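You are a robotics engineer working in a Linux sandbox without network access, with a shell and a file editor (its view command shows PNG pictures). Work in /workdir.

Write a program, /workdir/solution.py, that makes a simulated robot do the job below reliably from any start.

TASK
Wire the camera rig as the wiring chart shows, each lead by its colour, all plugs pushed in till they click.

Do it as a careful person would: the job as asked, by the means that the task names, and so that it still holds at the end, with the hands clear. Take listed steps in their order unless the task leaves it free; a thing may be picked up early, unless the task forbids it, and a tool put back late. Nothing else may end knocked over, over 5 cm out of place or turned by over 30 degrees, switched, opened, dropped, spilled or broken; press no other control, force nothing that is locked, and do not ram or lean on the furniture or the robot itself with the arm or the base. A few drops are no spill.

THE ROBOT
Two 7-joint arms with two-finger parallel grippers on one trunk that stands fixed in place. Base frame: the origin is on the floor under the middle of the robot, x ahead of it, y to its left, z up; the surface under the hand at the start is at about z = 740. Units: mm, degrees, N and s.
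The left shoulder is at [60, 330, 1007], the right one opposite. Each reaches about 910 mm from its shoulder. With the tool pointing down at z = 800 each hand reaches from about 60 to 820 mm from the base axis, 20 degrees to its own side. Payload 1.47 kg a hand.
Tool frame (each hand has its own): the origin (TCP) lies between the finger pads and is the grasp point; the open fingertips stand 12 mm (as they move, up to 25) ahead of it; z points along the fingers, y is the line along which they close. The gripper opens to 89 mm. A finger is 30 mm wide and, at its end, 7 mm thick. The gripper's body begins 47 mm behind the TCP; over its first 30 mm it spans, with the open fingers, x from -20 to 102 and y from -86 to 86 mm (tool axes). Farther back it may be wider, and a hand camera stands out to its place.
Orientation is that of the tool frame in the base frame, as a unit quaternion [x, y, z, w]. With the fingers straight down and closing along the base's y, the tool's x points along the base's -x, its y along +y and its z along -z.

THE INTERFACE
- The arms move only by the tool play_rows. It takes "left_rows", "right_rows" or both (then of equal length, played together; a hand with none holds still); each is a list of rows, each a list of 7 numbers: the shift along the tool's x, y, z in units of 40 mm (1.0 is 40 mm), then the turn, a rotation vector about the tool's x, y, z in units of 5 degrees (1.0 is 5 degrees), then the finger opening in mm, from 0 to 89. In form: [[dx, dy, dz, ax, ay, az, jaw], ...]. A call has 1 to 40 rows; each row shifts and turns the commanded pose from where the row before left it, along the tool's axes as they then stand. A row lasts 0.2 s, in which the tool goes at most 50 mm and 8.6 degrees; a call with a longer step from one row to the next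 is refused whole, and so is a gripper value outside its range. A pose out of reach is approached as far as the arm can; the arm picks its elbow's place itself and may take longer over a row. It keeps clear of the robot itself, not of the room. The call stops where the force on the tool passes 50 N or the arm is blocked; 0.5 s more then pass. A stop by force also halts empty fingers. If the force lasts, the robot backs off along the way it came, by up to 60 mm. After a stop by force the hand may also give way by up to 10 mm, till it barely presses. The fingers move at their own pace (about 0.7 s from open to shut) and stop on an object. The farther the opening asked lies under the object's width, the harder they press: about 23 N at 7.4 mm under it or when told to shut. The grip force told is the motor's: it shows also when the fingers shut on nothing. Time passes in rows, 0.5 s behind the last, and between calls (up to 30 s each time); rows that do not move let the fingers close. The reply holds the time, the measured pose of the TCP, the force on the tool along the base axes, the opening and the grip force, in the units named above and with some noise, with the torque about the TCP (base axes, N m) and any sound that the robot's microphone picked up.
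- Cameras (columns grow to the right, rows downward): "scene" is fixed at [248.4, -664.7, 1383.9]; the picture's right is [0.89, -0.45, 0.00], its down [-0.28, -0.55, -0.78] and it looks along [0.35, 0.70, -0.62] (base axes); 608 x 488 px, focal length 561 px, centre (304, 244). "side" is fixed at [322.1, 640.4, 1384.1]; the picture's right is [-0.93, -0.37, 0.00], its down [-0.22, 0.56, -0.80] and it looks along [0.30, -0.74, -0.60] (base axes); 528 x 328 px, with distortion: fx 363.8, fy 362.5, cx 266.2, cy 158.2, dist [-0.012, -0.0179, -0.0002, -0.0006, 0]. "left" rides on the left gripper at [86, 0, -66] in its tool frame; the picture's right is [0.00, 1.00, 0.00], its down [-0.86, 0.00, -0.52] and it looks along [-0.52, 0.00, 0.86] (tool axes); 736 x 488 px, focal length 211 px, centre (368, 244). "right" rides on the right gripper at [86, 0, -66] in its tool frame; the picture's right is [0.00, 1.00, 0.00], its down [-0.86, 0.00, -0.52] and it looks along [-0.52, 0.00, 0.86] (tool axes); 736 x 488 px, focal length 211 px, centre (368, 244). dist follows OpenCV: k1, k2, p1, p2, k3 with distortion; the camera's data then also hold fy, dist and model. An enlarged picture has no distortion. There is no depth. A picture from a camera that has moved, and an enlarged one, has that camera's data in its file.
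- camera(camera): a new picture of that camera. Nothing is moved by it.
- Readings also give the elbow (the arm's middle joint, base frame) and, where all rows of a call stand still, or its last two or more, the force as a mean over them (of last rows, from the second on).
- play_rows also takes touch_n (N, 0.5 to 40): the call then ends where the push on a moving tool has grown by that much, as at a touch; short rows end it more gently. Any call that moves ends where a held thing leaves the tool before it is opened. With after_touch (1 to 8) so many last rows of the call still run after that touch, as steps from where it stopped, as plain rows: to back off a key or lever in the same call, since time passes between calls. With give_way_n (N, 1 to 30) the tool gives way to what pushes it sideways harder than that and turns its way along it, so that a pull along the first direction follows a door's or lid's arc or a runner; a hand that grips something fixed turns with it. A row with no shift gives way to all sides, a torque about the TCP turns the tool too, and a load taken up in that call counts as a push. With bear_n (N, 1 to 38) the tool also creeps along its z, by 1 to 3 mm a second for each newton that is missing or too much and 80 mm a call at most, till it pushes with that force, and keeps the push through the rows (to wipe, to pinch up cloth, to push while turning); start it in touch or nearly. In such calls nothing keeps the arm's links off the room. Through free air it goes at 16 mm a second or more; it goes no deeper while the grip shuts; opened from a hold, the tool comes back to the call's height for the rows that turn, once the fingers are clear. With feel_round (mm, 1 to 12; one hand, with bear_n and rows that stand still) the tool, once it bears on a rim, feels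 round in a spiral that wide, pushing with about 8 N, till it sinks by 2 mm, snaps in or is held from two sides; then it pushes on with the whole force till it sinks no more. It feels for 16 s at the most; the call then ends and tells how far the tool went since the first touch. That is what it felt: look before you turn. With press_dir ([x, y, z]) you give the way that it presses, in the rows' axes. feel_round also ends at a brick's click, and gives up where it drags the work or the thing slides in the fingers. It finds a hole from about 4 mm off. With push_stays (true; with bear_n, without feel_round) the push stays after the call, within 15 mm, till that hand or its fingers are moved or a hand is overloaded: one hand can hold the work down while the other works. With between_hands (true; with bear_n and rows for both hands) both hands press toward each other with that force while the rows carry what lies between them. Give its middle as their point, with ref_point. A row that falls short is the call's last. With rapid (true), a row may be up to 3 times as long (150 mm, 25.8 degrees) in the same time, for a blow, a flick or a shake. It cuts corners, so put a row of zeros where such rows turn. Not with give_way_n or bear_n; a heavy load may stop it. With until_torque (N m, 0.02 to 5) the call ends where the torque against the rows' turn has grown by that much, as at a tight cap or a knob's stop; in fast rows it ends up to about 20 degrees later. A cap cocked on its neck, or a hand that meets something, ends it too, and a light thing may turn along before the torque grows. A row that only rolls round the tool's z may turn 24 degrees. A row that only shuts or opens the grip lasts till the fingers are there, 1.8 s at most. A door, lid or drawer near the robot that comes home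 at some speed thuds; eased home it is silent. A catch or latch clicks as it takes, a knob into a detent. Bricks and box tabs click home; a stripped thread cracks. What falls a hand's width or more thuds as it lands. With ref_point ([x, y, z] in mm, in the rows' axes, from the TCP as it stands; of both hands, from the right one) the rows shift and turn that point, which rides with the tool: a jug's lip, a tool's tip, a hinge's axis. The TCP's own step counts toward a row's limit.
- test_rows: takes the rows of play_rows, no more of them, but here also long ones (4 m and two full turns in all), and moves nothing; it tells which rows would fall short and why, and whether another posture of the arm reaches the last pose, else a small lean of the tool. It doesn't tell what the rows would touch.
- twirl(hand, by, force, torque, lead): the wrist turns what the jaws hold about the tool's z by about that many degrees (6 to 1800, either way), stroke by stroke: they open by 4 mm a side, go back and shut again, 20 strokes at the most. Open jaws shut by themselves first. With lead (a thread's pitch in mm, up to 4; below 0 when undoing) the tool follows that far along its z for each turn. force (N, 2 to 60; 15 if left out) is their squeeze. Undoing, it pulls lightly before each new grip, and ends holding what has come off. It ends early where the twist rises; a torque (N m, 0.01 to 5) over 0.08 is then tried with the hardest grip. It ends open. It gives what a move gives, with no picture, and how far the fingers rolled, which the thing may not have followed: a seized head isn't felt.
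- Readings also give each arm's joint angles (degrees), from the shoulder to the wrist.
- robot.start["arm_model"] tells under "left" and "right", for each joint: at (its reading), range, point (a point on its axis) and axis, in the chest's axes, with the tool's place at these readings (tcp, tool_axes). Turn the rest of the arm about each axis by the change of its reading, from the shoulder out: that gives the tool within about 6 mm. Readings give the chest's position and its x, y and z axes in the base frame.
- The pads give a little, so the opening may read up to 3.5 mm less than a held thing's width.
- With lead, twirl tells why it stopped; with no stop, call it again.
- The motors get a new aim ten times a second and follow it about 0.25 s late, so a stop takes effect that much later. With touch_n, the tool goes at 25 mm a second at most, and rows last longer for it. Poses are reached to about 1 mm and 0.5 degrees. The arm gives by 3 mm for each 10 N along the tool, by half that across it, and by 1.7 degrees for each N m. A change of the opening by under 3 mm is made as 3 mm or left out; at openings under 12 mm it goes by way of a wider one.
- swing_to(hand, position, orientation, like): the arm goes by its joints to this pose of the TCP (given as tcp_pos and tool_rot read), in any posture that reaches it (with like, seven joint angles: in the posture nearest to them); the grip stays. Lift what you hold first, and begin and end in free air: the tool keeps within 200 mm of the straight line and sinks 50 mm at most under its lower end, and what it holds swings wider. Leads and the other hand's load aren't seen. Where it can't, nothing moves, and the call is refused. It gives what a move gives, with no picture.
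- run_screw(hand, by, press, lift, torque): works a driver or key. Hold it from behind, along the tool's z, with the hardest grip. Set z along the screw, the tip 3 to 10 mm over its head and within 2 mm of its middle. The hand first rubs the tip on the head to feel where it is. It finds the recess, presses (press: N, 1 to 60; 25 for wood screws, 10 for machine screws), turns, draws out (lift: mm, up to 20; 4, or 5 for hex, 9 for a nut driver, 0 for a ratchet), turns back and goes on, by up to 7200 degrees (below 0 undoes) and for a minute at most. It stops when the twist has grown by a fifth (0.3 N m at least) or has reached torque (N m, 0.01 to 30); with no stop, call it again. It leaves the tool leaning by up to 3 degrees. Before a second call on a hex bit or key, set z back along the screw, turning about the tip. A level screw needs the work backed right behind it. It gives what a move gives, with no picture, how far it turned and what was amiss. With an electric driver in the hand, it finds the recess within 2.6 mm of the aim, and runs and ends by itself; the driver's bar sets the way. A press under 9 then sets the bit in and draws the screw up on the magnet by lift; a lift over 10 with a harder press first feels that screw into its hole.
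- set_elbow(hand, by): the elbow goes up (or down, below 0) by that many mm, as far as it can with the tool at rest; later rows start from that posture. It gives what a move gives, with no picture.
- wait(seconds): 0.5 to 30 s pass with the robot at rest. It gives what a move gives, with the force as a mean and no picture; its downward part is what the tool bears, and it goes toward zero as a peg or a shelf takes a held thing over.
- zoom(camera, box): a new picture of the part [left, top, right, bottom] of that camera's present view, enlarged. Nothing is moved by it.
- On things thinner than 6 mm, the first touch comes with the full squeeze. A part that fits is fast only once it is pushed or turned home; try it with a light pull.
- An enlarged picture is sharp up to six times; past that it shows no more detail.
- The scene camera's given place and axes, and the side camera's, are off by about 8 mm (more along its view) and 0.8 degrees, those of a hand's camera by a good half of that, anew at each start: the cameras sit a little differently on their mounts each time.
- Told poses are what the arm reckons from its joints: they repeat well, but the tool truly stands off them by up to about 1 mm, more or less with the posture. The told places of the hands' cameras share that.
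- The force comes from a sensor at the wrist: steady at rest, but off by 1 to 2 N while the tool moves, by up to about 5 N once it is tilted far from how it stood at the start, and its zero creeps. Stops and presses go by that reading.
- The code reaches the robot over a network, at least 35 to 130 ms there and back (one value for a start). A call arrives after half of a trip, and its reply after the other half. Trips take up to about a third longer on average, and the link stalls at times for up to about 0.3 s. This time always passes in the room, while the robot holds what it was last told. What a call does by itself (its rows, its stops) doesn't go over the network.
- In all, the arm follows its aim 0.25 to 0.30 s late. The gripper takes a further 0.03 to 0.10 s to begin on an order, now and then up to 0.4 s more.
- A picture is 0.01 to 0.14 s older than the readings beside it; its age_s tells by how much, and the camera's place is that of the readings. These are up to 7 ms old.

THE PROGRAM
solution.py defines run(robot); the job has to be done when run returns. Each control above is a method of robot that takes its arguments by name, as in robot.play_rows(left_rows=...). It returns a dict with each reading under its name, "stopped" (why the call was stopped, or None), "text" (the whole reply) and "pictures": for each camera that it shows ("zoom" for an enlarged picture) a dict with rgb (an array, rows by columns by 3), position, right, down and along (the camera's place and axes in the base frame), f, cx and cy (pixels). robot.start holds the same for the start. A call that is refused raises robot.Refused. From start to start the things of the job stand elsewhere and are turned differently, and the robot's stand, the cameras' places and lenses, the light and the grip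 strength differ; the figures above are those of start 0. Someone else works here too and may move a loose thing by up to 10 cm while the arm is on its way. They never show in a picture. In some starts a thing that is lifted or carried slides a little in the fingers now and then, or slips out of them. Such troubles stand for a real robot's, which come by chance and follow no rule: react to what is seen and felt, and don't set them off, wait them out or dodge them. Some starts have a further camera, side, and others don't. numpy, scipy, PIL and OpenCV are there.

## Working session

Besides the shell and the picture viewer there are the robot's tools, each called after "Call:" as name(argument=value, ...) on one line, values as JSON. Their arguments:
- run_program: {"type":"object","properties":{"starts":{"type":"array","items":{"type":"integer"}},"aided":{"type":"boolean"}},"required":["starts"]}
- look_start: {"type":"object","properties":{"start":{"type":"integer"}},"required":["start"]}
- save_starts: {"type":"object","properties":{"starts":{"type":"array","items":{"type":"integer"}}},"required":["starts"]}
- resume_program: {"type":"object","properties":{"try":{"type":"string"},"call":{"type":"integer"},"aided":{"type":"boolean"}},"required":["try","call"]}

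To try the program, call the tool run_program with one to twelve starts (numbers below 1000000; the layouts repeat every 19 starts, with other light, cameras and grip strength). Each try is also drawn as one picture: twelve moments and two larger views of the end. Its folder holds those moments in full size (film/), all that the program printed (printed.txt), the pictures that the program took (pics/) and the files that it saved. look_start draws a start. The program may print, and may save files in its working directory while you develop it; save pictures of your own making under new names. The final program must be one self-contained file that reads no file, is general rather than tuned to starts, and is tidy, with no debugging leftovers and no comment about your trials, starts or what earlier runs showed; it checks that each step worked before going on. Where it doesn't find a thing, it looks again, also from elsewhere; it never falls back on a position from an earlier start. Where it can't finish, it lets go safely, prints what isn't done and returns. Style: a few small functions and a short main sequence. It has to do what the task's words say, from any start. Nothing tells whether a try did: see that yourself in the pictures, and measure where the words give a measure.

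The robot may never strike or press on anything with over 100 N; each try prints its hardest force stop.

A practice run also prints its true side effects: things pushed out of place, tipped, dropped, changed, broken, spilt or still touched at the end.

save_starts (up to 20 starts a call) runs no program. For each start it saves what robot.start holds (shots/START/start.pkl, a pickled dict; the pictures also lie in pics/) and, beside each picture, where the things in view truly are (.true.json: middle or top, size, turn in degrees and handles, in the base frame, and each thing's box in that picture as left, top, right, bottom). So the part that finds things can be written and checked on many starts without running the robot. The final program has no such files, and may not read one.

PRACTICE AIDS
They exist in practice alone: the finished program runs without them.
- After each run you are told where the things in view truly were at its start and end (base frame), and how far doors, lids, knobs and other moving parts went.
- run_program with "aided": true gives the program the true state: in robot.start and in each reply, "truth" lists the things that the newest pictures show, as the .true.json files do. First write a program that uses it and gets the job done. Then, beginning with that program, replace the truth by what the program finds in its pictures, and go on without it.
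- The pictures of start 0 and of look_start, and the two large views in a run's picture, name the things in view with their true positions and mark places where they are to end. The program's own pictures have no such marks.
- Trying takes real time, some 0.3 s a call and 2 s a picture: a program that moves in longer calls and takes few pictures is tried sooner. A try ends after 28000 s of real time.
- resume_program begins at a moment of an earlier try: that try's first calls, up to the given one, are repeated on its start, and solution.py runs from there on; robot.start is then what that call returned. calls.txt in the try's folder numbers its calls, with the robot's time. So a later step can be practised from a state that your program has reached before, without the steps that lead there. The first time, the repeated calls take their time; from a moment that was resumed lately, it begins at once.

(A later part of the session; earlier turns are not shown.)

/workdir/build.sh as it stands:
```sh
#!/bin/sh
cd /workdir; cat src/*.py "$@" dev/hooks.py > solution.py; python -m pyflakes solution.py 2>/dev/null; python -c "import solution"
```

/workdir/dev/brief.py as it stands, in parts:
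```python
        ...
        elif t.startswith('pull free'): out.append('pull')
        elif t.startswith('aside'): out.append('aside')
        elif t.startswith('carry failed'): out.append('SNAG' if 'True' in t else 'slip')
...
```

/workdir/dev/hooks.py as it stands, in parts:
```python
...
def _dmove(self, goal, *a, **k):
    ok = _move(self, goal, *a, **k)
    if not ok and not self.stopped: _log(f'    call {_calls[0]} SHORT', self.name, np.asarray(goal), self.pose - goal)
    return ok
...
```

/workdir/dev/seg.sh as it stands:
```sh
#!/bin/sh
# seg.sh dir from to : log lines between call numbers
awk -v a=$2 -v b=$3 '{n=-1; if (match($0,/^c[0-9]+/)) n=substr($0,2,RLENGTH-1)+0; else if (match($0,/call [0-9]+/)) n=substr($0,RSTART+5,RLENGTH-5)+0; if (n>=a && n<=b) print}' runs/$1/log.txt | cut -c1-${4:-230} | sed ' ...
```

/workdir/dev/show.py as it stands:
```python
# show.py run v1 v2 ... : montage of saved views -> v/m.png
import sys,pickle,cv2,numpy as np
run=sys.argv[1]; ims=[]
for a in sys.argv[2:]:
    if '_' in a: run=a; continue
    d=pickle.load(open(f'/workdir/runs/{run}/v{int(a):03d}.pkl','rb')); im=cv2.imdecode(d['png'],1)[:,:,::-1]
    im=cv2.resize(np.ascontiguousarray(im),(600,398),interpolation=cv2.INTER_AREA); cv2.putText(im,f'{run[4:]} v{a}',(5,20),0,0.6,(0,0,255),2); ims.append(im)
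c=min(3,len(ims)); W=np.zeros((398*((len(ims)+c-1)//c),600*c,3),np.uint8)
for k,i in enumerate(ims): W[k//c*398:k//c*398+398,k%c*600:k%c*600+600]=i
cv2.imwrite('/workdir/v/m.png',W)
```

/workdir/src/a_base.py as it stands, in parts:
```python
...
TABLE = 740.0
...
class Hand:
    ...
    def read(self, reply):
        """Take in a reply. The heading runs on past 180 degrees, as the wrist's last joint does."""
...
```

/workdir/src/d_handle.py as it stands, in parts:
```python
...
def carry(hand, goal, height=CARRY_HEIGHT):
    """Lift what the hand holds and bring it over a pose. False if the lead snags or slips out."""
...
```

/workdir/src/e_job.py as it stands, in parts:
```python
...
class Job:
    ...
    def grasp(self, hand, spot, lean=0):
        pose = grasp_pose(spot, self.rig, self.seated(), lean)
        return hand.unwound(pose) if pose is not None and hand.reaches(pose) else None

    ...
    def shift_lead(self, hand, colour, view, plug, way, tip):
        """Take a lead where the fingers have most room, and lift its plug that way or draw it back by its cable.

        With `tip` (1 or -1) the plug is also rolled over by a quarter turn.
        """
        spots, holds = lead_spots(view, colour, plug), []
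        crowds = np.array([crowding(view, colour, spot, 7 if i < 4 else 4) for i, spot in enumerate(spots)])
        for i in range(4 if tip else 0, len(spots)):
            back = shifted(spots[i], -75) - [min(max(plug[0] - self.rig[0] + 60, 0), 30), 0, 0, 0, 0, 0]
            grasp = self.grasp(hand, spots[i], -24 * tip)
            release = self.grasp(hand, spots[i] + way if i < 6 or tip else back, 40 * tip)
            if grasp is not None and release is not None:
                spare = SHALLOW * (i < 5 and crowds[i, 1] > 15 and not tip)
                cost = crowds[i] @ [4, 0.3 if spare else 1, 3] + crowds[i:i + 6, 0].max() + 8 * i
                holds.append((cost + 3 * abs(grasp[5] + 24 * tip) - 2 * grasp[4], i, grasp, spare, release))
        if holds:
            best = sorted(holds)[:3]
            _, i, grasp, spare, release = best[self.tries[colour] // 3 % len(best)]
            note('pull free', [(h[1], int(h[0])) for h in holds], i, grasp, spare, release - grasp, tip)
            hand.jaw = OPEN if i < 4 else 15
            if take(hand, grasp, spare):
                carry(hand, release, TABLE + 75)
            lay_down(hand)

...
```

```bash
cd /workdir; python - <<'E'
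def sub(f,a,b):
    s=open(f).read(); assert s.count(a)==1,(f,a,s.count(a)); open(f,'w').write(s.replace(a,b))
sub('src/e_job.py',"carry(hand, release, TABLE + 75)","carry(hand, np.r_[release[:3], grasp[3], release[4:]], TABLE + 75)")
sub('dev/brief.py',"        elif t.startswith('aside')","        elif t.startswith('ease'): out.append('EASE')\n        elif t.startswith('aside')")
sub('dev/hooks.py',"np.asarray(goal), self.pose - goal)","np.asarray(goal), self.pose - goal, self.force)")
E
./build.sh
```

```text
(no output)
```

Call:
run_program(starts=[12,13,14,15,16,17,18,22,23,24,25,27], aided=true)

```text
start 12: the program ran to its end; ended at 653 s after 386 calls; force stops 0; side effects: none; picture: runs/012_start12/film.png
truly, at the start (base frame, mm): yellow lead middle [677.0, 218.0, 776.0]; yellow plug middle [587.0, 93.0, 746.0], turned 155.0 degrees; yellow plug middle [628.0, 74.0, 746.0], turned 155.0 degrees; green lead middle [621.0, -232.0, 743.0]; green plug middle [592.0, -73.0, 746.0], turned 3.0 degrees; green plug middle [636.0, -71.0, 746.0], turned 3.0 degrees; orange lead middle [519.0, 221.0, 743.0]; orange plug middle [445.0, 77.0, 746.0], turned 160.0 degrees; orange plug middle [486.0, 62.0, 746.0], turned 160.0 degrees; blue lead middle [492.0, -257.0, 743.0]; blue plug middle [479.0, -96.0, 746.0], turned -3.0 degrees; blue plug middle [523.0, -98.0, 746.0], turned -3.0 degrees
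truly, at the end (base frame, mm): yellow lead middle [539.0, 205.0, 781.0]; yellow plug middle [688.0, 90.0, 790.0], turned 90.0 degrees; yellow plug middle [688.0, 293.0, 790.0], turned -90.0 degrees; green lead middle [545.0, 104.0, 763.0]; green plug middle [688.0, 257.0, 790.0], turned -90.0 degrees; green plug middle [687.0, -38.0, 790.0], turned -90.0 degrees; orange lead middle [549.0, -107.0, 763.0]; orange plug middle [688.0, -267.0, 790.0], turned -90.0 degrees; orange plug middle [688.0, 50.0, 790.0], turned -90.0 degrees; blue lead middle [535.0, -214.0, 761.0]; blue plug middle [688.0, -114.0, 790.0], turned -90.0 degrees; blue plug middle [688.0, -303.0, 790.0], turned -90.0 degrees

start 13: the program ran to its end; ended at 786 s after 453 calls; force stops 0; side effects: none; picture: runs/012_start13/film.png
truly, at the start (base frame, mm): yellow lead middle [664.0, 252.0, 743.0]; yellow plug middle [609.0, 110.0, 746.0], turned 150.0 degrees; yellow plug middle [647.0, 88.0, 746.0], turned 150.0 degrees; green lead middle [624.0, -242.0, 743.0]; green plug middle [588.0, -84.0, 746.0], turned 5.0 degrees; green plug middle [632.0, -80.0, 746.0], turned 5.0 degrees; orange lead middle [513.0, 210.0, 743.0]; orange plug middle [467.0, 54.0, 746.0], turned 171.0 degrees; orange plug middle [511.0, 48.0, 746.0], turned 171.0 degrees; blue lead middle [497.0, -261.0, 743.0]; blue plug middle [481.0, -100.0, 746.0], turned -2.0 degrees; blue plug middle [525.0, -102.0, 746.0], turned -2.0 degrees
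truly, at the end (base frame, mm): yellow lead middle [593.0, 123.0, 767.0]; yellow plug middle [688.0, 90.0, 790.0], turned -91.0 degrees; yellow plug middle [688.0, 293.0, 790.0], turned -90.0 degrees; green lead middle [542.0, 108.0, 762.0]; green plug middle [687.0, 256.0, 790.0], turned -87.0 degrees; green plug middle [685.0, -36.0, 790.0], turned -97.0 degrees; orange lead middle [550.0, -100.0, 760.0]; orange plug middle [688.0, -267.0, 790.0], turned -90.0 degrees; orange plug middle [688.0, 50.0, 790.0], turned -90.0 degrees; blue lead middle [535.0, -213.0, 760.0]; blue plug middle [688.0, -114.0, 790.0], turned -90.0 degrees; blue plug middle [687.0, -303.0, 790.0], turned -90.0 degrees

start 14: the program ran to its end; ended at 545 s after 329 calls; force stops 0; side effects: none; picture: runs/012_start14/film.png
truly, at the start (base frame, mm): yellow lead middle [629.0, 289.0, 743.0]; yellow plug middle [621.0, 133.0, 746.0], turned 173.0 degrees; yellow plug middle [665.0, 128.0, 746.0], turned 173.0 degrees; green lead middle [640.0, -167.0, 743.0]; green plug middle [580.0, -17.0, 746.0], turned 14.0 degrees; green plug middle [623.0, -6.0, 746.0], turned 14.0 degrees; orange lead middle [490.0, 323.0, 743.0]; orange plug middle [494.0, 161.0, 746.0], turned -171.0 degrees; orange plug middle [537.0, 168.0, 746.0], turned -171.0 degrees; blue lead middle [430.0, -196.0, 743.0]; blue plug middle [488.0, -46.0, 746.0], turned -29.0 degrees; blue plug middle [526.0, -67.0, 746.0], turned -29.0 degrees
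truly, at the end (base frame, mm): yellow lead middle [538.0, 221.0, 762.0]; yellow plug middle [688.0, 140.0, 790.0], turned -90.0 degrees; yellow plug middle [688.0, 343.0, 790.0], turned -90.0 degrees; green lead middle [545.0, 158.0, 764.0]; green plug middle [687.0, 307.0, 790.0], turned -90.0 degrees; green plug middle [687.0, 12.0, 790.0], turned -90.0 degrees; orange lead middle [549.0, -55.0, 763.0]; orange plug middle [688.0, -216.0, 790.0], turned -91.0 degrees; orange plug middle [688.0, 100.0, 790.0], turned -90.0 degrees; blue lead middle [535.0, -162.0, 761.0]; blue plug middle [687.0, -63.0, 790.0], turned -90.0 degrees; blue plug middle [688.0, -253.0, 790.0], turned -90.0 degrees

start 15: the program ran to its end; ended at 1092 s after 707 calls; force stops 0; side effects: none; picture: runs/012_start15/film.png
truly, at the start (base frame, mm): yellow lead middle [589.0, 270.0, 743.0]; yellow plug middle [589.0, 108.0, 746.0], turned -172.0 degrees; yellow plug middle [633.0, 114.0, 746.0], turned -172.0 degrees; green lead middle [659.0, -163.0, 743.0]; green plug middle [629.0, -12.0, 746.0], turned 16.0 degrees; green plug middle [671.0, 1.0, 746.0], turned 16.0 degrees; orange lead middle [471.0, 274.0, 743.0]; orange plug middle [482.0, 113.0, 746.0], turned -168.0 degrees; orange plug middle [525.0, 122.0, 746.0], turned -168.0 degrees; blue lead middle [425.0, -128.0, 743.0]; blue plug middle [472.0, 26.0, 746.0], turned -25.0 degrees; blue plug middle [512.0, 8.0, 746.0], turned -25.0 degrees
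truly, at the end (base frame, mm): yellow lead middle [554.0, 246.0, 762.0]; yellow plug middle [688.0, 343.0, 790.0], turned -90.0 degrees; yellow plug middle [688.0, 140.0, 790.0], turned -90.0 degrees; green lead middle [573.0, 157.0, 766.0]; green plug middle [687.0, 12.0, 790.0], turned -90.0 degrees; green plug middle [687.0, 307.0, 790.0], turned -90.0 degrees; orange lead middle [548.0, -58.0, 764.0]; orange plug middle [688.0, -217.0, 790.0], turned -90.0 degrees; orange plug middle [688.0, 100.0, 790.0], turned -90.0 degrees; blue lead middle [535.0, -161.0, 761.0]; blue plug middle [688.0, -64.0, 790.0], turned -90.0 degrees; blue plug middle [688.0, -253.0, 790.0], turned -90.0 degrees

start 16: the program ran to its end; ended at 2150 s after 1435 calls; force stops 0; side effects: none; picture: runs/012_start16/film.png
truly, at the start (base frame, mm): yellow lead middle [664.0, 242.0, 743.0]; yellow plug middle [616.0, 95.0, 746.0], turned 156.0 degrees; yellow plug middle [656.0, 77.0, 746.0], turned 156.0 degrees; green lead middle [656.0, -236.0, 743.0]; green plug middle [606.0, -90.0, 746.0], turned 24.0 degrees; green plug middle [646.0, -72.0, 746.0], turned 24.0 degrees; orange lead middle [530.0, 169.0, 743.0]; orange plug middle [558.0, 9.0, 746.0], turned -162.0 degrees; orange plug middle [600.0, 22.0, 746.0], turned -162.0 degrees; blue lead middle [465.0, -343.0, 743.0]; blue plug middle [471.0, -181.0, 746.0], turned -10.0 degrees; blue plug middle [514.0, -189.0, 746.0], turned -10.0 degrees
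truly, at the end (base frame, mm): yellow lead middle [536.0, 179.0, 763.0]; yellow plug middle [688.0, 90.0, 790.0], turned -90.0 degrees; yellow plug middle [688.0, 293.0, 790.0], turned -90.0 degrees; green lead middle [588.0, -234.0, 745.0]; green plug middle [520.0, -117.0, 746.0], turned 31.0 degrees; green plug middle [486.0, -92.0, 750.0], turned 51.0 degrees; orange lead middle [530.0, 169.0, 743.0]; orange plug middle [558.0, 9.0, 746.0], turned -162.0 degrees; orange plug middle [600.0, 22.0, 746.0], turned -162.0 degrees; blue lead middle [465.0, -343.0, 743.0]; blue plug middle [471.0, -181.0, 746.0], turned -10.0 degrees; blue plug middle [514.0, -189.0, 746.0], turned -10.0 degrees
Not done: the green lead is not in CAMERA A DATA.
Not done: the green lead is not in SWITCH LAN 1.
Not done: the blue lead is not in SWITCH LAN 3.
Not done: the blue lead is not in CAMERA B DATA.
Not done: the orange lead is not in TRIGGER OUT 3.
Not done: the orange lead is not in CAMERA B SYNC.

start 17: the program ran to its end; ended at 590 s after 363 calls; force stops 0; side effects: none; picture: runs/012_start17/film.png
truly, at the start (base frame, mm): yellow lead middle [582.0, 250.0, 743.0]; yellow plug middle [604.0, 91.0, 746.0], turned -169.0 degrees; yellow plug middle [647.0, 99.0, 746.0], turned -160.0 degrees; green lead middle [644.0, -291.0, 743.0]; green plug middle [590.0, -138.0, 746.0], turned 12.0 degrees; green plug middle [633.0, -129.0, 746.0], turned 12.0 degrees; orange lead middle [491.0, 302.0, 744.0]; orange plug middle [485.0, 127.0, 746.0], turned -179.0 degrees; orange plug middle [527.0, 160.0, 746.0], turned -178.0 degrees; blue lead middle [472.0, -214.0, 743.0]; blue plug middle [496.0, -55.0, 746.0], turned -17.0 degrees; blue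 plug middle [539.0, -67.0, 746.0], turned -17.0 degrees
truly, at the end (base frame, mm): yellow lead middle [536.0, 187.0, 760.0]; yellow plug middle [688.0, 90.0, 790.0], turned -90.0 degrees; yellow plug middle [688.0, 293.0, 790.0], turned -90.0 degrees; green lead middle [580.0, 48.0, 771.0]; green plug middle [687.0, 257.0, 790.0], turned -90.0 degrees; green plug middle [688.0, -38.0, 790.0], turned -90.0 degrees; orange lead middle [566.0, -71.0, 766.0]; orange plug middle [688.0, -266.0, 790.0], turned -91.0 degrees; orange plug middle [688.0, 50.0, 790.0], turned -90.0 degrees; blue lead middle [535.0, -212.0, 761.0]; blue plug middle [688.0, -114.0, 790.0], turned -90.0 degrees; blue plug middle [688.0, -303.0, 790.0], turned -90.0 degrees

start 18: the program ran to its end; ended at 639 s after 386 calls; force stops 0; side effects: none; picture: runs/012_start18/film.png
truly, at the start (base frame, mm): yellow lead middle [655.0, 264.0, 743.0]; yellow plug middle [590.0, 123.0, 747.0], turned 149.0 degrees; yellow plug middle [634.0, 100.0, 746.0], turned 149.0 degrees; green lead middle [656.0, -223.0, 744.0]; green plug middle [612.0, -75.0, 746.0], turned 20.0 degrees; green plug middle [653.0, -60.0, 746.0], turned 20.0 degrees; orange lead middle [579.0, 163.0, 743.0]; orange plug middle [569.0, 2.0, 746.0], turned -176.0 degrees; orange plug middle [612.0, 5.0, 746.0], turned -176.0 degrees; blue lead middle [618.0, -282.0, 743.0]; blue plug middle [514.0, -158.0, 746.0], turned 32.0 degrees; blue plug middle [552.0, -135.0, 746.0], turned 32.0 degrees
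truly, at the end (base frame, mm): yellow lead middle [539.0, 167.0, 761.0]; yellow plug middle [688.0, 90.0, 790.0], turned -90.0 degrees; yellow plug middle [688.0, 293.0, 790.0], turned -90.0 degrees; green lead middle [581.0, 48.0, 769.0]; green plug middle [687.0, 257.0, 790.0], turned -90.0 degrees; green plug middle [687.0, -38.0, 790.0], turned -90.0 degrees; orange lead middle [568.0, -69.0, 765.0]; orange plug middle [688.0, -267.0, 790.0], turned -90.0 degrees; orange plug middle [688.0, 50.0, 790.0], turned -90.0 degrees; blue lead middle [535.0, -212.0, 760.0]; blue plug middle [688.0, -114.0, 790.0], turned -90.0 degrees; blue plug middle [688.0, -303.0, 790.0], turned -90.0 degrees

start 22: the program ran to its end; ended at 1564 s after 955 calls; force stops 0; side effects: none; picture: runs/012_start22/film.png
truly, at the start (base frame, mm): yellow lead middle [643.0, 282.0, 743.0]; yellow plug middle [622.0, 129.0, 746.0], turned 167.0 degrees; yellow plug middle [665.0, 118.0, 746.0], turned 167.0 degrees; green lead middle [634.0, -195.0, 743.0]; green plug middle [595.0, -48.0, 746.0], turned 23.0 degrees; green plug middle [637.0, -31.0, 746.0], turned 22.0 degrees; orange lead middle [550.0, 289.0, 743.0]; orange plug middle [512.0, 131.0, 746.0], turned 174.0 degrees; orange plug middle [556.0, 127.0, 746.0], turned 174.0 degrees; blue lead middle [602.0, -116.0, 743.0]; blue plug middle [530.0, 29.0, 746.0], turned 18.0 degrees; blue plug middle [572.0, 42.0, 746.0], turned 21.0 degrees
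truly, at the end (base frame, mm): yellow lead middle [535.0, 229.0, 763.0]; yellow plug middle [688.0, 140.0, 790.0], turned -90.0 degrees; yellow plug middle [687.0, 343.0, 790.0], turned -90.0 degrees; green lead middle [634.0, -197.0, 744.0]; green plug middle [595.0, -48.0, 746.0], turned 20.0 degrees; green plug middle [637.0, -32.0, 746.0], turned 20.0 degrees; orange lead middle [550.0, 289.0, 743.0]; orange plug middle [512.0, 131.0, 746.0], turned 174.0 degrees; orange plug middle [556.0, 127.0, 746.0], turned 174.0 degrees; blue lead middle [623.0, -223.0, 762.0]; blue plug middle [687.0, -64.0, 790.0], turned -90.0 degrees; blue plug middle [688.0, -253.0, 790.0], turned -90.0 degrees
Not done: the yellow lead is not in TRIGGER OUT 2.
Not done: the green lead is not in CAMERA A DATA.
Not done: the green lead is not in SWITCH LAN 1.
Not done: the orange lead is not in TRIGGER OUT 3.
Not done: the orange lead is not in CAMERA B SYNC.

start 23: the program ran to its end; ended at 1705 s after 1152 calls; force stops 0; side effects: none; picture: runs/012_start23/film.png
truly, at the start (base frame, mm): yellow lead middle [548.0, 317.0, 743.0]; yellow plug middle [584.0, 160.0, 746.0], turned -159.0 degrees; yellow plug middle [625.0, 175.0, 746.0], turned -159.0 degrees; green lead middle [618.0, -157.0, 743.0]; green plug middle [616.0, 5.0, 746.0], turned -3.0 degrees; green plug middle [659.0, 0.0, 746.0], turned -7.0 degrees; orange lead middle [622.0, 226.0, 746.0]; orange plug middle [524.0, 100.0, 746.0], turned 153.0 degrees; orange plug middle [563.0, 81.0, 746.0], turned 153.0 degrees; blue lead middle [580.0, -257.0, 744.0]; blue plug middle [503.0, -108.0, 746.0], turned 21.0 degrees; blue plug middle [538.0, -111.0, 747.0], turned 25.0 degrees
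truly, at the end (base frame, mm): yellow lead middle [548.0, 317.0, 743.0]; yellow plug middle [584.0, 160.0, 746.0], turned -159.0 degrees; yellow plug middle [625.0, 175.0, 746.0], turned -159.0 degrees; green lead middle [618.0, -157.0, 743.0]; green plug middle [616.0, 5.0, 746.0], turned -3.0 degrees; green plug middle [659.0, 0.0, 746.0], turned -7.0 degrees; orange lead middle [622.0, 226.0, 746.0]; orange plug middle [524.0, 100.0, 746.0], turned 153.0 degrees; orange plug middle [563.0, 81.0, 746.0], turned 153.0 degrees; blue lead middle [535.0, -162.0, 762.0]; blue plug middle [688.0, -63.0, 790.0], turned -90.0 degrees; blue plug middle [688.0, -253.0, 790.0], turned -90.0 degrees
Not done: the yellow lead is not in CAMERA A SYNC.
Not done: the yellow lead is not in TRIGGER OUT 2.
Not done: the green lead is not in CAMERA A DATA.
Not done: the green lead is not in SWITCH LAN 1.
Not done: the orange lead is not in TRIGGER OUT 3.
Not done: the orange lead is not in CAMERA B SYNC.

start 24: the program ran to its end; ended at 938 s after 574 calls; force stops 0; side effects: none; picture: runs/012_start24/film.png
truly, at the start (base frame, mm): yellow lead middle [591.0, 172.0, 743.0]; yellow plug middle [614.0, 13.0, 746.0], turned -162.0 degrees; yellow plug middle [650.0, 21.0, 746.0], turned -166.0 degrees; green lead middle [582.0, -377.0, 744.0]; green plug middle [583.0, -216.0, 747.0], turned -7.0 degrees; green plug middle [625.0, -221.0, 746.0], turned -8.0 degrees; orange lead middle [545.0, 43.0, 743.0]; orange plug middle [613.0, -104.0, 746.0], turned -147.0 degrees; orange plug middle [650.0, -80.0, 746.0], turned -146.0 degrees; blue lead middle [527.0, -258.0, 743.0]; blue plug middle [473.0, -106.0, 746.0], turned 12.0 degrees; blue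 plug middle [516.0, -97.0, 746.0], turned 12.0 degrees
truly, at the end (base frame, mm): yellow lead middle [536.0, 138.0, 760.0]; yellow plug middle [688.0, 40.0, 790.0], turned -90.0 degrees; yellow plug middle [688.0, 243.0, 790.0], turned -90.0 degrees; green lead middle [546.0, 45.0, 763.0]; green plug middle [687.0, 207.0, 790.0], turned -90.0 degrees; green plug middle [688.0, -87.0, 790.0], turned -90.0 degrees; orange lead middle [579.0, -158.0, 770.0]; orange plug middle [688.0, 0.0, 790.0], turned -89.0 degrees; orange plug middle [688.0, -317.0, 790.0], turned -90.0 degrees; blue lead middle [535.0, -262.0, 759.0]; blue plug middle [687.0, -163.0, 789.0], turned -90.0 degrees; blue plug middle [687.0, -353.0, 789.0], turned -90.0 degrees

start 25: the program ran to its end; ended at 711 s after 431 calls; force stops 0; side effects: none; picture: runs/012_start25/film.png
truly, at the start (base frame, mm): yellow lead middle [642.0, 134.0, 743.0]; yellow plug middle [582.0, -14.0, 746.0], turned 163.0 degrees; yellow plug middle [624.0, -27.0, 746.0], turned 163.0 degrees; green lead middle [564.0, -317.0, 743.0]; green plug middle [588.0, -163.0, 746.0], turned -14.0 degrees; green plug middle [628.0, -165.0, 746.0], turned -19.0 degrees; orange lead middle [536.0, 259.0, 743.0]; orange plug middle [491.0, 103.0, 746.0], turned 172.0 degrees; orange plug middle [535.0, 97.0, 746.0], turned 172.0 degrees; blue lead middle [462.0, -212.0, 743.0]; blue plug middle [515.0, -53.0, 746.0], turned -26.0 degrees; blue plug middle [548.0, -86.0, 746.0], turned -15.0 degrees
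truly, at the end (base frame, mm): yellow lead middle [536.0, 189.0, 760.0]; yellow plug middle [688.0, 90.0, 790.0], turned -90.0 degrees; yellow plug middle [688.0, 293.0, 790.0], turned -90.0 degrees; green lead middle [553.0, 109.0, 768.0]; green plug middle [687.0, 257.0, 790.0], turned -90.0 degrees; green plug middle [687.0, -37.0, 790.0], turned -90.0 degrees; orange lead middle [549.0, -107.0, 763.0]; orange plug middle [688.0, -267.0, 790.0], turned -90.0 degrees; orange plug middle [688.0, 50.0, 790.0], turned -90.0 degrees; blue lead middle [535.0, -213.0, 761.0]; blue plug middle [688.0, -114.0, 790.0], turned -90.0 degrees; blue plug middle [688.0, -303.0, 790.0], turned -90.0 degrees

start 27: the program ran to its end; ended at 1427 s after 883 calls; force stops 0; side effects: none; picture: runs/012_start27/film.png
truly, at the start (base frame, mm): yellow lead middle [635.0, 238.0, 743.0]; yellow plug middle [578.0, 86.0, 746.0], turned 167.0 degrees; yellow plug middle [621.0, 76.0, 746.0], turned 167.0 degrees; green lead middle [602.0, -250.0, 743.0]; green plug middle [626.0, -91.0, 746.0], turned -16.0 degrees; green plug middle [668.0, -103.0, 746.0], turned -16.0 degrees; orange lead middle [528.0, 260.0, 743.0]; orange plug middle [455.0, 115.0, 746.0], turned 161.0 degrees; orange plug middle [496.0, 101.0, 746.0], turned 161.0 degrees; blue lead middle [428.0, -217.0, 743.0]; blue plug middle [503.0, -74.0, 746.0], turned -36.0 degrees; blue plug middle [539.0, -99.0, 746.0], turned -36.0 degrees
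truly, at the end (base frame, mm): yellow lead middle [536.0, 245.0, 761.0]; yellow plug middle [688.0, 140.0, 790.0], turned -90.0 degrees; yellow plug middle [688.0, 343.0, 790.0], turned -90.0 degrees; green lead middle [519.0, -171.0, 745.0]; green plug middle [564.0, -17.0, 748.0], turned -13.0 degrees; green plug middle [532.0, -15.0, 746.0], turned -14.0 degrees; orange lead middle [549.0, -58.0, 763.0]; orange plug middle [688.0, -217.0, 790.0], turned -90.0 degrees; orange plug middle [688.0, 100.0, 790.0], turned -90.0 degrees; blue lead middle [537.0, -156.0, 758.0]; blue plug middle [687.0, -64.0, 789.0], turned -90.0 degrees; blue plug middle [688.0, -253.0, 790.0], turned -90.0 degrees
Not done: the green lead is not in CAMERA A DATA.
Not done: the green lead is not in SWITCH LAN 1.
Not done: the orange lead is not in TRIGGER OUT 3.
```

```bash
cd /workdir; python dev/brief.py 'runs/012_*' | sed -E 's/SHORT[0-9]+/S/g; s/(S )+/S+ /g' | cut -c1-900
```

```text
start12 |y49 OK |y78 OK |g108 OK |g143 OK |b174 OK |b206 pull |b227 OK |o258 pull |o279 OK |o311 pull |o334 OK
start13 |y49 OK |y81 OK |g110 OK |g142 OK |b172 OK |b201 pull |b222 OK |o252 pull |o273 ? p p aside chk:None |o321 ? OK |o357 pull SNAG EASE |o380 pull |o401 OK chk:3
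start14 S+ |y59 ? OK |y95 OK |g124 OK |g153 OK |b183 OK |b213 OK |o243 OK |o276 OK
start15 S+ |y59 S+ |y73 S+ |y87 S+ pull S+ |y97 S+ |y110 S+ |y123 S+ pull S+ |y134 S+ |y148 S+ |g162 S+ pull S+ |g173 S+ pull S+ |g184 S+ pull S+ |g194 pull |g215 S+ pull S+ |g224 S+ pull S+ |g233 S+ pull S+ |g242 S+ pull S+ |b252 S+ OK S+ |b284 S+ OK S+ |o315 S+ |o327 OK |o357 OK chk:-2 chk:-2 chk:None chk:None chk:None chk:None |y415 pull |y436 OK |y468 OK |g498 ? ? ? ? ? ? ? ? ? ? ? ? aside chk:None |g593 S+ STOP614:the held thing left the tool; SNAG aside chk:None |g623 OK |g653 OK chk:-2 chk:-2 chk:-2
start16 |y49 OK |y78 |y82 OK |g114 aside chk:None |g144 pull |g166 |g191 unseen |g196 NOLATCH pull S+ |g219 S+ |g239 S+ |g259 S+ unseen |g263 S+ pull S+ |g277 S+ |b289 S+ |b307 S+ |b325 S+ pull S+ |b339 S+ |b357 S+ |b375 S+ pull S+ |b389 S+ |b407 S+ |o426 S+ |o442 S+ |o458 S+ pull S+ |o471 S+ |o487 S+ |o503 S+ pull S+ |o516 S+ |o532 S+ chk:None S+ chk:None S+ chk:None S+ chk:None S+ chk:None S+ chk:None S+ |g577 S+ |g597 S+ pull S+ |g613 S+ |g633 S+ |g653 S+ pull S+ |g669 S+ |g689 S+ |g709 S+ pull S+ |b724 S+ pull S+ |b738 S+ |b756 S+ |b774 S+ pull S+ |b788 S+ |b806 S+ |b824 S+ pull S+ |b838 S+ |o857 S+ pull S+ |o870 S+ |o886 S+ |o902 S+ pull S+ |o915 S+ |o931 S+ |o947 S+ pull S+ |o960 S+ chk:None S+ chk:None S+ chk:None S+ chk:None S+ chk:None S+ chk:None S+ |g1005 S+ |g1025 S+ |g1045 S+ pull S+ |g1061 S+ |g1081 S+ |g1101 S+ pull S+ |g1117 S+ |g1137 S+ |b1156 S+ |b1174 S+ pull S+ |b1188
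start17 |y49 OK |y79 OK |g108 OK |g144 pull |g163 pull |g184 OK |b214 OK |b244 OK |o275 OK |o307 OK
start18 |y49 ? OK |y81 aside chk:None |y115 OK |g150 p OK EASE |g183 OK |b213 pull |b236 OK |b269 OK |o299 OK |o331 OK chk:-2
start22 S+ |y59 S+ |y76 S+ p OK EASE |y113 OK |g144 S+ |g158 S+ |g173 S+ pull S+ |g186 S+ |g202 S+ |g215 S+ pull S+ |g225 S+ |g240 S+ |b257 OK |b289 OK S+ |o320 S+ pull S+ |o331 S+ pull S+ |o342 S+ pull S+ |o353 S+ pull S+ |o364 S+ pull S+ |o375 S+ pull S+ |o386 S+ pull S+ |o397 S+ pull S+ chk:None S+ chk:None S+ chk:None S+ chk:None S+ |g434 S+ pull S+ |g445 S+ |g459 S+ |g473 S+ pull S+ |g484 S+ |g498 S+ |g512 S+ pull S+ |g523 S+ |o538 S+ pull S+ |o552 S+ pull S+ |o566 S+ pull S+ |o580 S+ pull S+ |o594 S+ pull S+ |o608 S+ pull S+ |o622 S+ |o640 S+ pull S+ chk:None S+ chk:None S+ chk:None S+ chk:None S+ |g680 S+ |g698 S+ pull S+ |g712 S+ |g730 S+ |g748 S+ pull S+ |g762 S+ |g780 S+ |g798 S+ pull S+ |o812 S+ pull S+ |o826 S+ pull S+ |o840 S+ pull S+ |o854 S+ pull S+ |o868 S+ pull S+ |o882 S+ pull S+ |o896 S+ pull S+ |o910 S+ pull S+ chk:None S+ chk:None S+ chk:None S+ chk:5 S+ chk:None
start23 S+ |y59 S+ |y73 S+ |y87 S+ pull S+ |y98 S+ |y112 S+ |y126 S+ pull S+ |y137 S+ |y151 S+ |g165 S+ |g179 S+ |g193 S+ pull S+ |g204 S+ |g218 S+ |g232 S+ pull S+ |g243 S+ |g257 S+ |b272 S+ OK S+ |b303 S+ OK S+ |o334 S+ |o348 S+ |o362 S+ pull S+ |o374 S+ |o388 S+ |o402 S+ pull S+ |o413 S+ |o427 S+ chk:None S+ chk:None S+ chk:None S+ chk:None S+ chk:None S+ chk:None S+ |y469 S+ pull S+ |y480 S+ |y494 S+ |y508 S+ pull S+ |y519 S+ |y533 S+ |y547 S+ pull S+ |y558 S+ |g572 S+ pull S+ |g583 S+ |g597 S+ |g611 S+ pull S+ |g622 S+ |g636 S+ EASE S+ EASE S+ |g652 S+ pull S+ |g663 S+ |o677 S+ pull S+ |o688 S+ |o702 S+ |o716 S+ pull S+ |o728 S+ |o742 S+ |o756 S+ pull S+ |o767 S+ chk:None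 S+ chk:None S+ chk:None S+ chk:None S+ chk:None S+ chk:None S+ |y809 S+ |y823 S+ pull S+ |y834 S+ |y848 S+ |y862 S+ pull S+ |y873 S+ |y887 S+ |y901 S+ pull S+ |g912 S+ |g928 S+ pull S+ |g940 S+ |g954 S+ |g969 S+ pu
start24 |y49 OK |y80 OK |g110 OK |g141 S+ OK |b177 OK |b209 pull |b230 OK |o261 pull HEARD:pop, pop |o284 pull |o306 OK |o339 pull |o360 OK chk:1! p p chk:0! p p EASE chk:1! p p chk:None! chk:-1! p p chk:-1! p p EASE chk:None! chk:-1! p p |g491 OK |g521 OK
start25 |y49 OK |y80 OK |g109 OK |g140 SNAG aside SNAG chk:None |g170 SNAG aside SNAG EASE chk:None |g202 OK |b233 OK |b262 OK |o292 OK |o326 aside chk:None |o359 OK chk:4 p p HEARD:pop OK
start27 S+ |y59 S+ |y73 S+ |y88 S+ pull S+ |y100 S+ |y115 S+ |y130 pull S+ |y142 S+ |y156 S+ |g170 S+ aside S+ |g197 S+ |g211 S+ |g225 S+ pull S+ |g236 S+ |g250 S+ |g264 S+ pull S+ |g275 S+ |b290 S+ OK S+ |b324 S+ OK S+ |o362 S+ |o365 S+ OK S+ |o396 S+ pull S+ |o408 S+ pull S+ |o421 pull |o440 OK chk:None chk:None chk:None chk:None |y503 pull |y524 OK |y553 OK |g582 S+ |g596 S+ pull S+ |g606 S+ |g620 S+ |g638 pull S+ |g651 S+ |g669 S+ |g687 S+ pull S+ chk:None S+ chk:None S+ |g727 S+ |g745 S+ aside S+ |g773 S+ pull S+ |g786 pull S+ slip S+ |g809 S+ |g821 S+ |g833 S+ pull S+ |g842 S+ chk:None S+ chk:6 S+ chk:None
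```

```bash
cd /workdir; grep SHORT runs/012_start23/log.txt | head -12 | sed 's/  */ /g'; echo; grep SHORT runs/012_start14/log.txt | head -12 | sed 's/  */ /g'; echo; grep SHORT runs/012_start16/log.txt | head -8 | sed 's/  */ /g'; echo;  grep SHORT runs/012_start24/log.txt | head -8 | sed 's/  */ /g'; grep -rh "commanded pose" runs/00[2-6]*/printed.txt runs/00[2-8]*/log.txt 2>/dev/null | cut -c1-600 | head -3
```

```text
 call 35 SHORT left [ 330. 450. 1000. -45. 0. 0.] [ 4.5 13.1 -28.2 -2.3 -3. 3.7] [0.4 0.9 0. ]
 call 57 SHORT left [474.8 20. 970.9 0. -28. 0. ] [-10.3 6.3 -20.8 -2.7 -4.6 0.8] [-0.2 0.4 1.2]
 call 60 SHORT left [595.8 253.8 865. -70. 0. 0. ] [ 8.3 3.2 -7.9 -2.3 -1.3 4.5] [ 0.3 0.5 -0.1]
 call 63 SHORT left [617.4 195.9 865. -68.7 -8. 0. ] [ 5.5 2.3 -6. -3. -1. 4.6] [0.5 0.8 0.7]
 call 66 SHORT left [617.3 196. 865. -69.2 -8. 0. ] [ 5.4 2.6 -6.5 -3.1 -1.1 4.7] [0.5 0.8 0.3]
 call 67 SHORT left [622.7 198.6 858.5 -72.3 -9.1 4.7] [ 5. 1.9 -6.2 -3.2 -0.8 4.7] [0.6 0.9 0.7]
 call 69 SHORT left [623.8 203.3 871.7 -75.4 -9.9 9.4] [ 4.7 2.6 -7. -3.1 -0.7 4.6] [0.3 0.2 0.4]
 call 70 SHORT left [617.6 211. 902.8 -78.6 -10.6 14. ] [ 2.5 2. -6.8 -3.1 -0.1 4.6] [-0.1 1. 0.9]
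 call 71 SHORT left [474.8 20. 970.9 0. -28. 0. ] [-10. 8.5 -20.4 -2.7 -4.8 0.8] [-0.3 0.8 1.5]
 call 74 SHORT left [595.8 253.8 865. -70. 0. 0. ] [ 7.2 3.9 -8.5 -2.1 -1.1 4.6] [0.3 0.2 0.8]
 call 77 SHORT left [617.2 195.7 865. -68.5 -8. 0. ] [ 5.2 2.9 -7.2 -2.9 -1.1 4.5] [0.3 0.9 0.4]
 call 80 SHORT left [617.3 195.6 865. -68.9 -8. 0. ] [ 4.6 2.7 -7.3 -3.1 -1.2 4.5] [0.3 0.6 0.9]

 call 29 SHORT left [ 693.8 -47.3 878.1 -165.2 0. 0. ] [-7.5 -1. -3.5 -0.3 6. -0. ] [ 0.2 -0.4 -0.1]
 call 32 SHORT left [ 679.1 -75. 870.6 -125.2 20. 0. ] [-7.6 1.5 -6.4 1.3 4.5 4.5] [ 0.4 -0.6 -0.9]
 call 35 SHORT left [ 330. 450. 1000. -45. 0. 0.] [-15.6 -2.8 -26.1 -0.4 -3.1 4.9] [-0.1 -0.8 -0.1]
 call 57 SHORT left [474.8 20. 970.9 0. -28. 0. ] [-14.3 -2.9 -24. -1.1 -5.5 2. ] [-1.2 -0.9 0.1]

 call 213 SHORT right [ 585.9 -126.4 817.8 123. -0.2 39.9] [-10.7 -7. -15.5 0. -0.1 -0.1] [-0.8 -0.2 -1.1]
 call 214 SHORT right [ 596.7 -119.6 833. 123. -0.2 39.8] [-21.7 -13.7 -28.5 0. 0. 0. ] [-0.7 -0.1 -1.3]
 call 215 SHORT right [ 575. -133.3 865. 123. -0.2 39.8] [-22.4 -13. -29. -0. 0. 0.3] [-0.8 -0.1 -1.5]
 call 216 SHORT right [ 330. -450. 1000. 45. 0. 0.] [-22.8 -13.2 -27.7 -0.2 -0.3 0. ] [-0.6 -0.2 -0.9]
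 call 221 SHORT right [ 564.2 -197.5 865. 120. 0. 0. ] [-22.1 -13.9 -29.3 -0.3 0.3 0.3] [-0.6 -0.1 -1.2]
 call 224 SHORT right [ 542. -211.4 865. 119.7 0.3 0.3] [-22.9 -14.4 -28.4 0.2 -0.1 -0.1] [-1.1 -0.3 -1.4]
 call 225 SHORT right [ 523. -123.7 865. 120. 0. 0. ] [-22.4 -13.8 -28.6 -0.3 0.3 0.3] [-0.6 -0.3 -1. ]
 call 228 SHORT right [ 500.7 -137.9 865. 119.7 0.3 0.3] [-22.3 -13.4 -28.4 0. 0. 0. ] [-0.5 0. -1. ]

 call 146 SHORT left [ 547.8 -170.1 865. 66.5 0. 0. ] [-0.8 1.7 -6.1 -0. -0.4 0.3] [ 0.2 -0.1 -0.1]
touch left [534.6   5.4 755. ] [-61.   0.   0.] err [ 0.5 -0.2 10.1] [ 0.1 -0.1  0. ] F [0.1, -0.2, 0.7] w 29.6 0.0 t 10.8 ["stopped in row 2 (left hand): the force on the tool changed by as much as was asked; the commanded pose now lies on the row's line, as far along as the tool got"]
in left [684.6 294.  809.4] [0. 0. 0.] err [-10.6  -0.7   0.4] [-0.3  0.1  0.3] F [2.4, -1.4, -0.4] w 12.8 22.7 t 22.7 ["stopped in row 13 (left hand): the force on the tool changed by as much as was asked; the commanded pose now lies on the row's line, as far along as the tool got"]
feel left [674.  293.3 809.8] [-0.3 -0.1 -0.3] err [ 9.1 -0.2  0.9] [ 0.1 -5.2 -0.4] F [-1.1, -0.2, 0.2] w 12.8 23.0 t 28.4 ['the left tool went since the first touch: [6.3, -0.3, 0.9]', 'stopped in row 3 (left hand): it sank and bears again, or is held from two sides; the commanded pose is now the measured one']
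```

```bash
cd /workdir; dev/seg.sh 012_start16 110 216 220 | grep -v "overview"; python dev/show.py 012_start16 23 24 28 29 30 31 33 34 35
```

```text
 [v023] left call 114 
c114 == green (SWITCH, LAN 1) [644.2 -62.3 746.3 110. 0. 0. ] right
 [v024] right call 119 green plug [646.0, -72.0, 746.0] hd 114.0 tilt 90 local [ 90.2 0.8 -111.7]
c119 inspect [641.1 -60.6 746.9 114.3 1.3 -0.7] 0.94 (0.94, 0.83, 0.52)
c119 crowding 0.00 0.00 0.00 True
 [v025] right call 123 green plug [646.0, -72.0, 746.0] hd 114.0 tilt 90 local [ 5.6 0.7 -110.6]
c123 pick [641.1 -60.7 748.3 114.3 0.1 -0.4] 0.90 [ -0.1 -12. ] 0.00
c128 touch -0.29 [-0.3 0. 0.1]
c130 grip -0.57 [-0.7 -0.1 1.6] 16.00
c130 held [ 18.7 0. -21.8 0. -0.1 0. ]
c130 aside [588.4 -35.3 767.8 114. 0. 0. ]
 call 133 t=211.6 right [589.5, -35.5, 775.7] F=[-0.2, 0.1, 2.0] heard=None stop=: the force on the tool changed by as much as was asked; the commanded pose now lies on the row's li
 [v026] right call 140 
c140 check (SWITCH, LAN 1) None False
 [v027] left call 144 
c144 == green (CAMERA A, DATA) [ 614.8 -100.7 746.3 -70. 0. 0. ] left
 [v028] left call 148 green plug [598.0, -70.0, 746.0] hd 107.0 tilt 90 local [ 64.8 -6.1 -111.7]
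c148 inspect [615. -97.7 746. -67.9 9. 9.9] 0.50 (0.48, 0.50, 0.49)
c148 crowding 0.00 173.37 106.19 True
c148 pull free ((0, 98), (1, 248), (2, 395), (3, 388), (4, 451), (5, 452), (6, 581), (7, 783), (8, 775)) 0 [615.3 -98.5 766.8 -67.9 -8. 0. ] 4.80 [-46.8 -28.5 -1.8 0. 8. 0. ] 0
c154 touch 1.67 [0.5 0.4 1. ]
c156 grip 6.05 [0.4 0.4 0.2] 7.70
 call 159 t=258.6 left [568.7, -127.2, 770.6] F=[0.1, 0.3, 0.8] heard=None stop= the force on the tool changed by as much as was asked; the commanded pose now lies on the row's lin
 [v029] left call 166 
c166 == green (CAMERA A, DATA) [ 585.5 -152.1 746.3 -60. 0. 0. ] left
 [v030] left call 170 green plug [555.0, -96.0, 746.0] hd 117.0 tilt 90 local [ 35.2 1.7 -112.8]
c170 inspect [ 583.9 -146. 746. -57.5 -1.7 -5.1] 0.56 (0.56, 0.55, 0.44)
c170 crowding 0.00 0.23 0.00 True
 [v031] left call 174 
c174 pick [ 585.5 -148.8 752.9 -57.6 -14.6 -4.8] 0.51 [-0. 0.2] 0.00
c182 touch 1.70 [0. 0.4 0.7]
c184 grip 1.70 [-0.1 0.2 0.1] 3.50
 [v032] left call 191 
c191 == green (CAMERA A, DATA) [ 595.3 -178.7 746.3 -70. 0. 0. ] right
 [v033] right call 196 
c196 inspect [ 596.3 -172.3 745.5 -66.9 6.2 -6.3] 0.42 (0.42, 0.45, 0.45)
c196 == green (SWITCH, LAN 1) [547.5 -91.9 746.3 120. 0. 0. ] right
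 [v034] right call 200 green plug [552.0, -97.0, 746.0] hd 125.0 tilt 90 local [ 91.9 -0.4 -113. ]
c200 inspect [544.4 -87. 745.3 125.4 1.7 -0.4] 0.79 (0.79, 0.70, 0.55)
c200 crowding 0.00 0.00 0.00 False
c200 pull free ((4, 33), (5, 40), (6, 56), (7, 167), (8, 207), (9, 162), (10, 96), (11, 88), (12, 96), (13, 104), (14, 126)) 5 [ 566.5 -139.4 770.2 123.1 0. -24. ] 0.00 [-13.8 -8.2 0.6 0. 0. 64. ] 1
c205 touch -2.19 [-0.7 -0.3 0. ]
c207 grip -3.69 [-0.5 -0.2 0. ] 4.00
 call 213 SHORT right [ 585.9 -126.4 817.8 123. -0.2 39.9] [-10.7 -7. -15.5 0. -0.1 -0.1] [-0.8 -0.2 -1.1]
 call 214 SHORT right [ 596.7 -119.6 833. 123. -0.2 39.8] [-21.7 -13.7 -28.5 0. 0. 0. ] [-0.7 -0.1 -1.3]
 call 215 SHORT right [ 575. -133.3 865. 123. -0.2 39.8] [-22.4 -13. -29. -0. 0. 0.3] [-0.8 -0.1 -1.5]
 call 216 SHORT right [ 330. -450. 1000. 45. 0. 0.] [-22.8 -13.2 -27.7 -0.2 -0.3 0. ] [-0.6 -0.2 -0.9]
```

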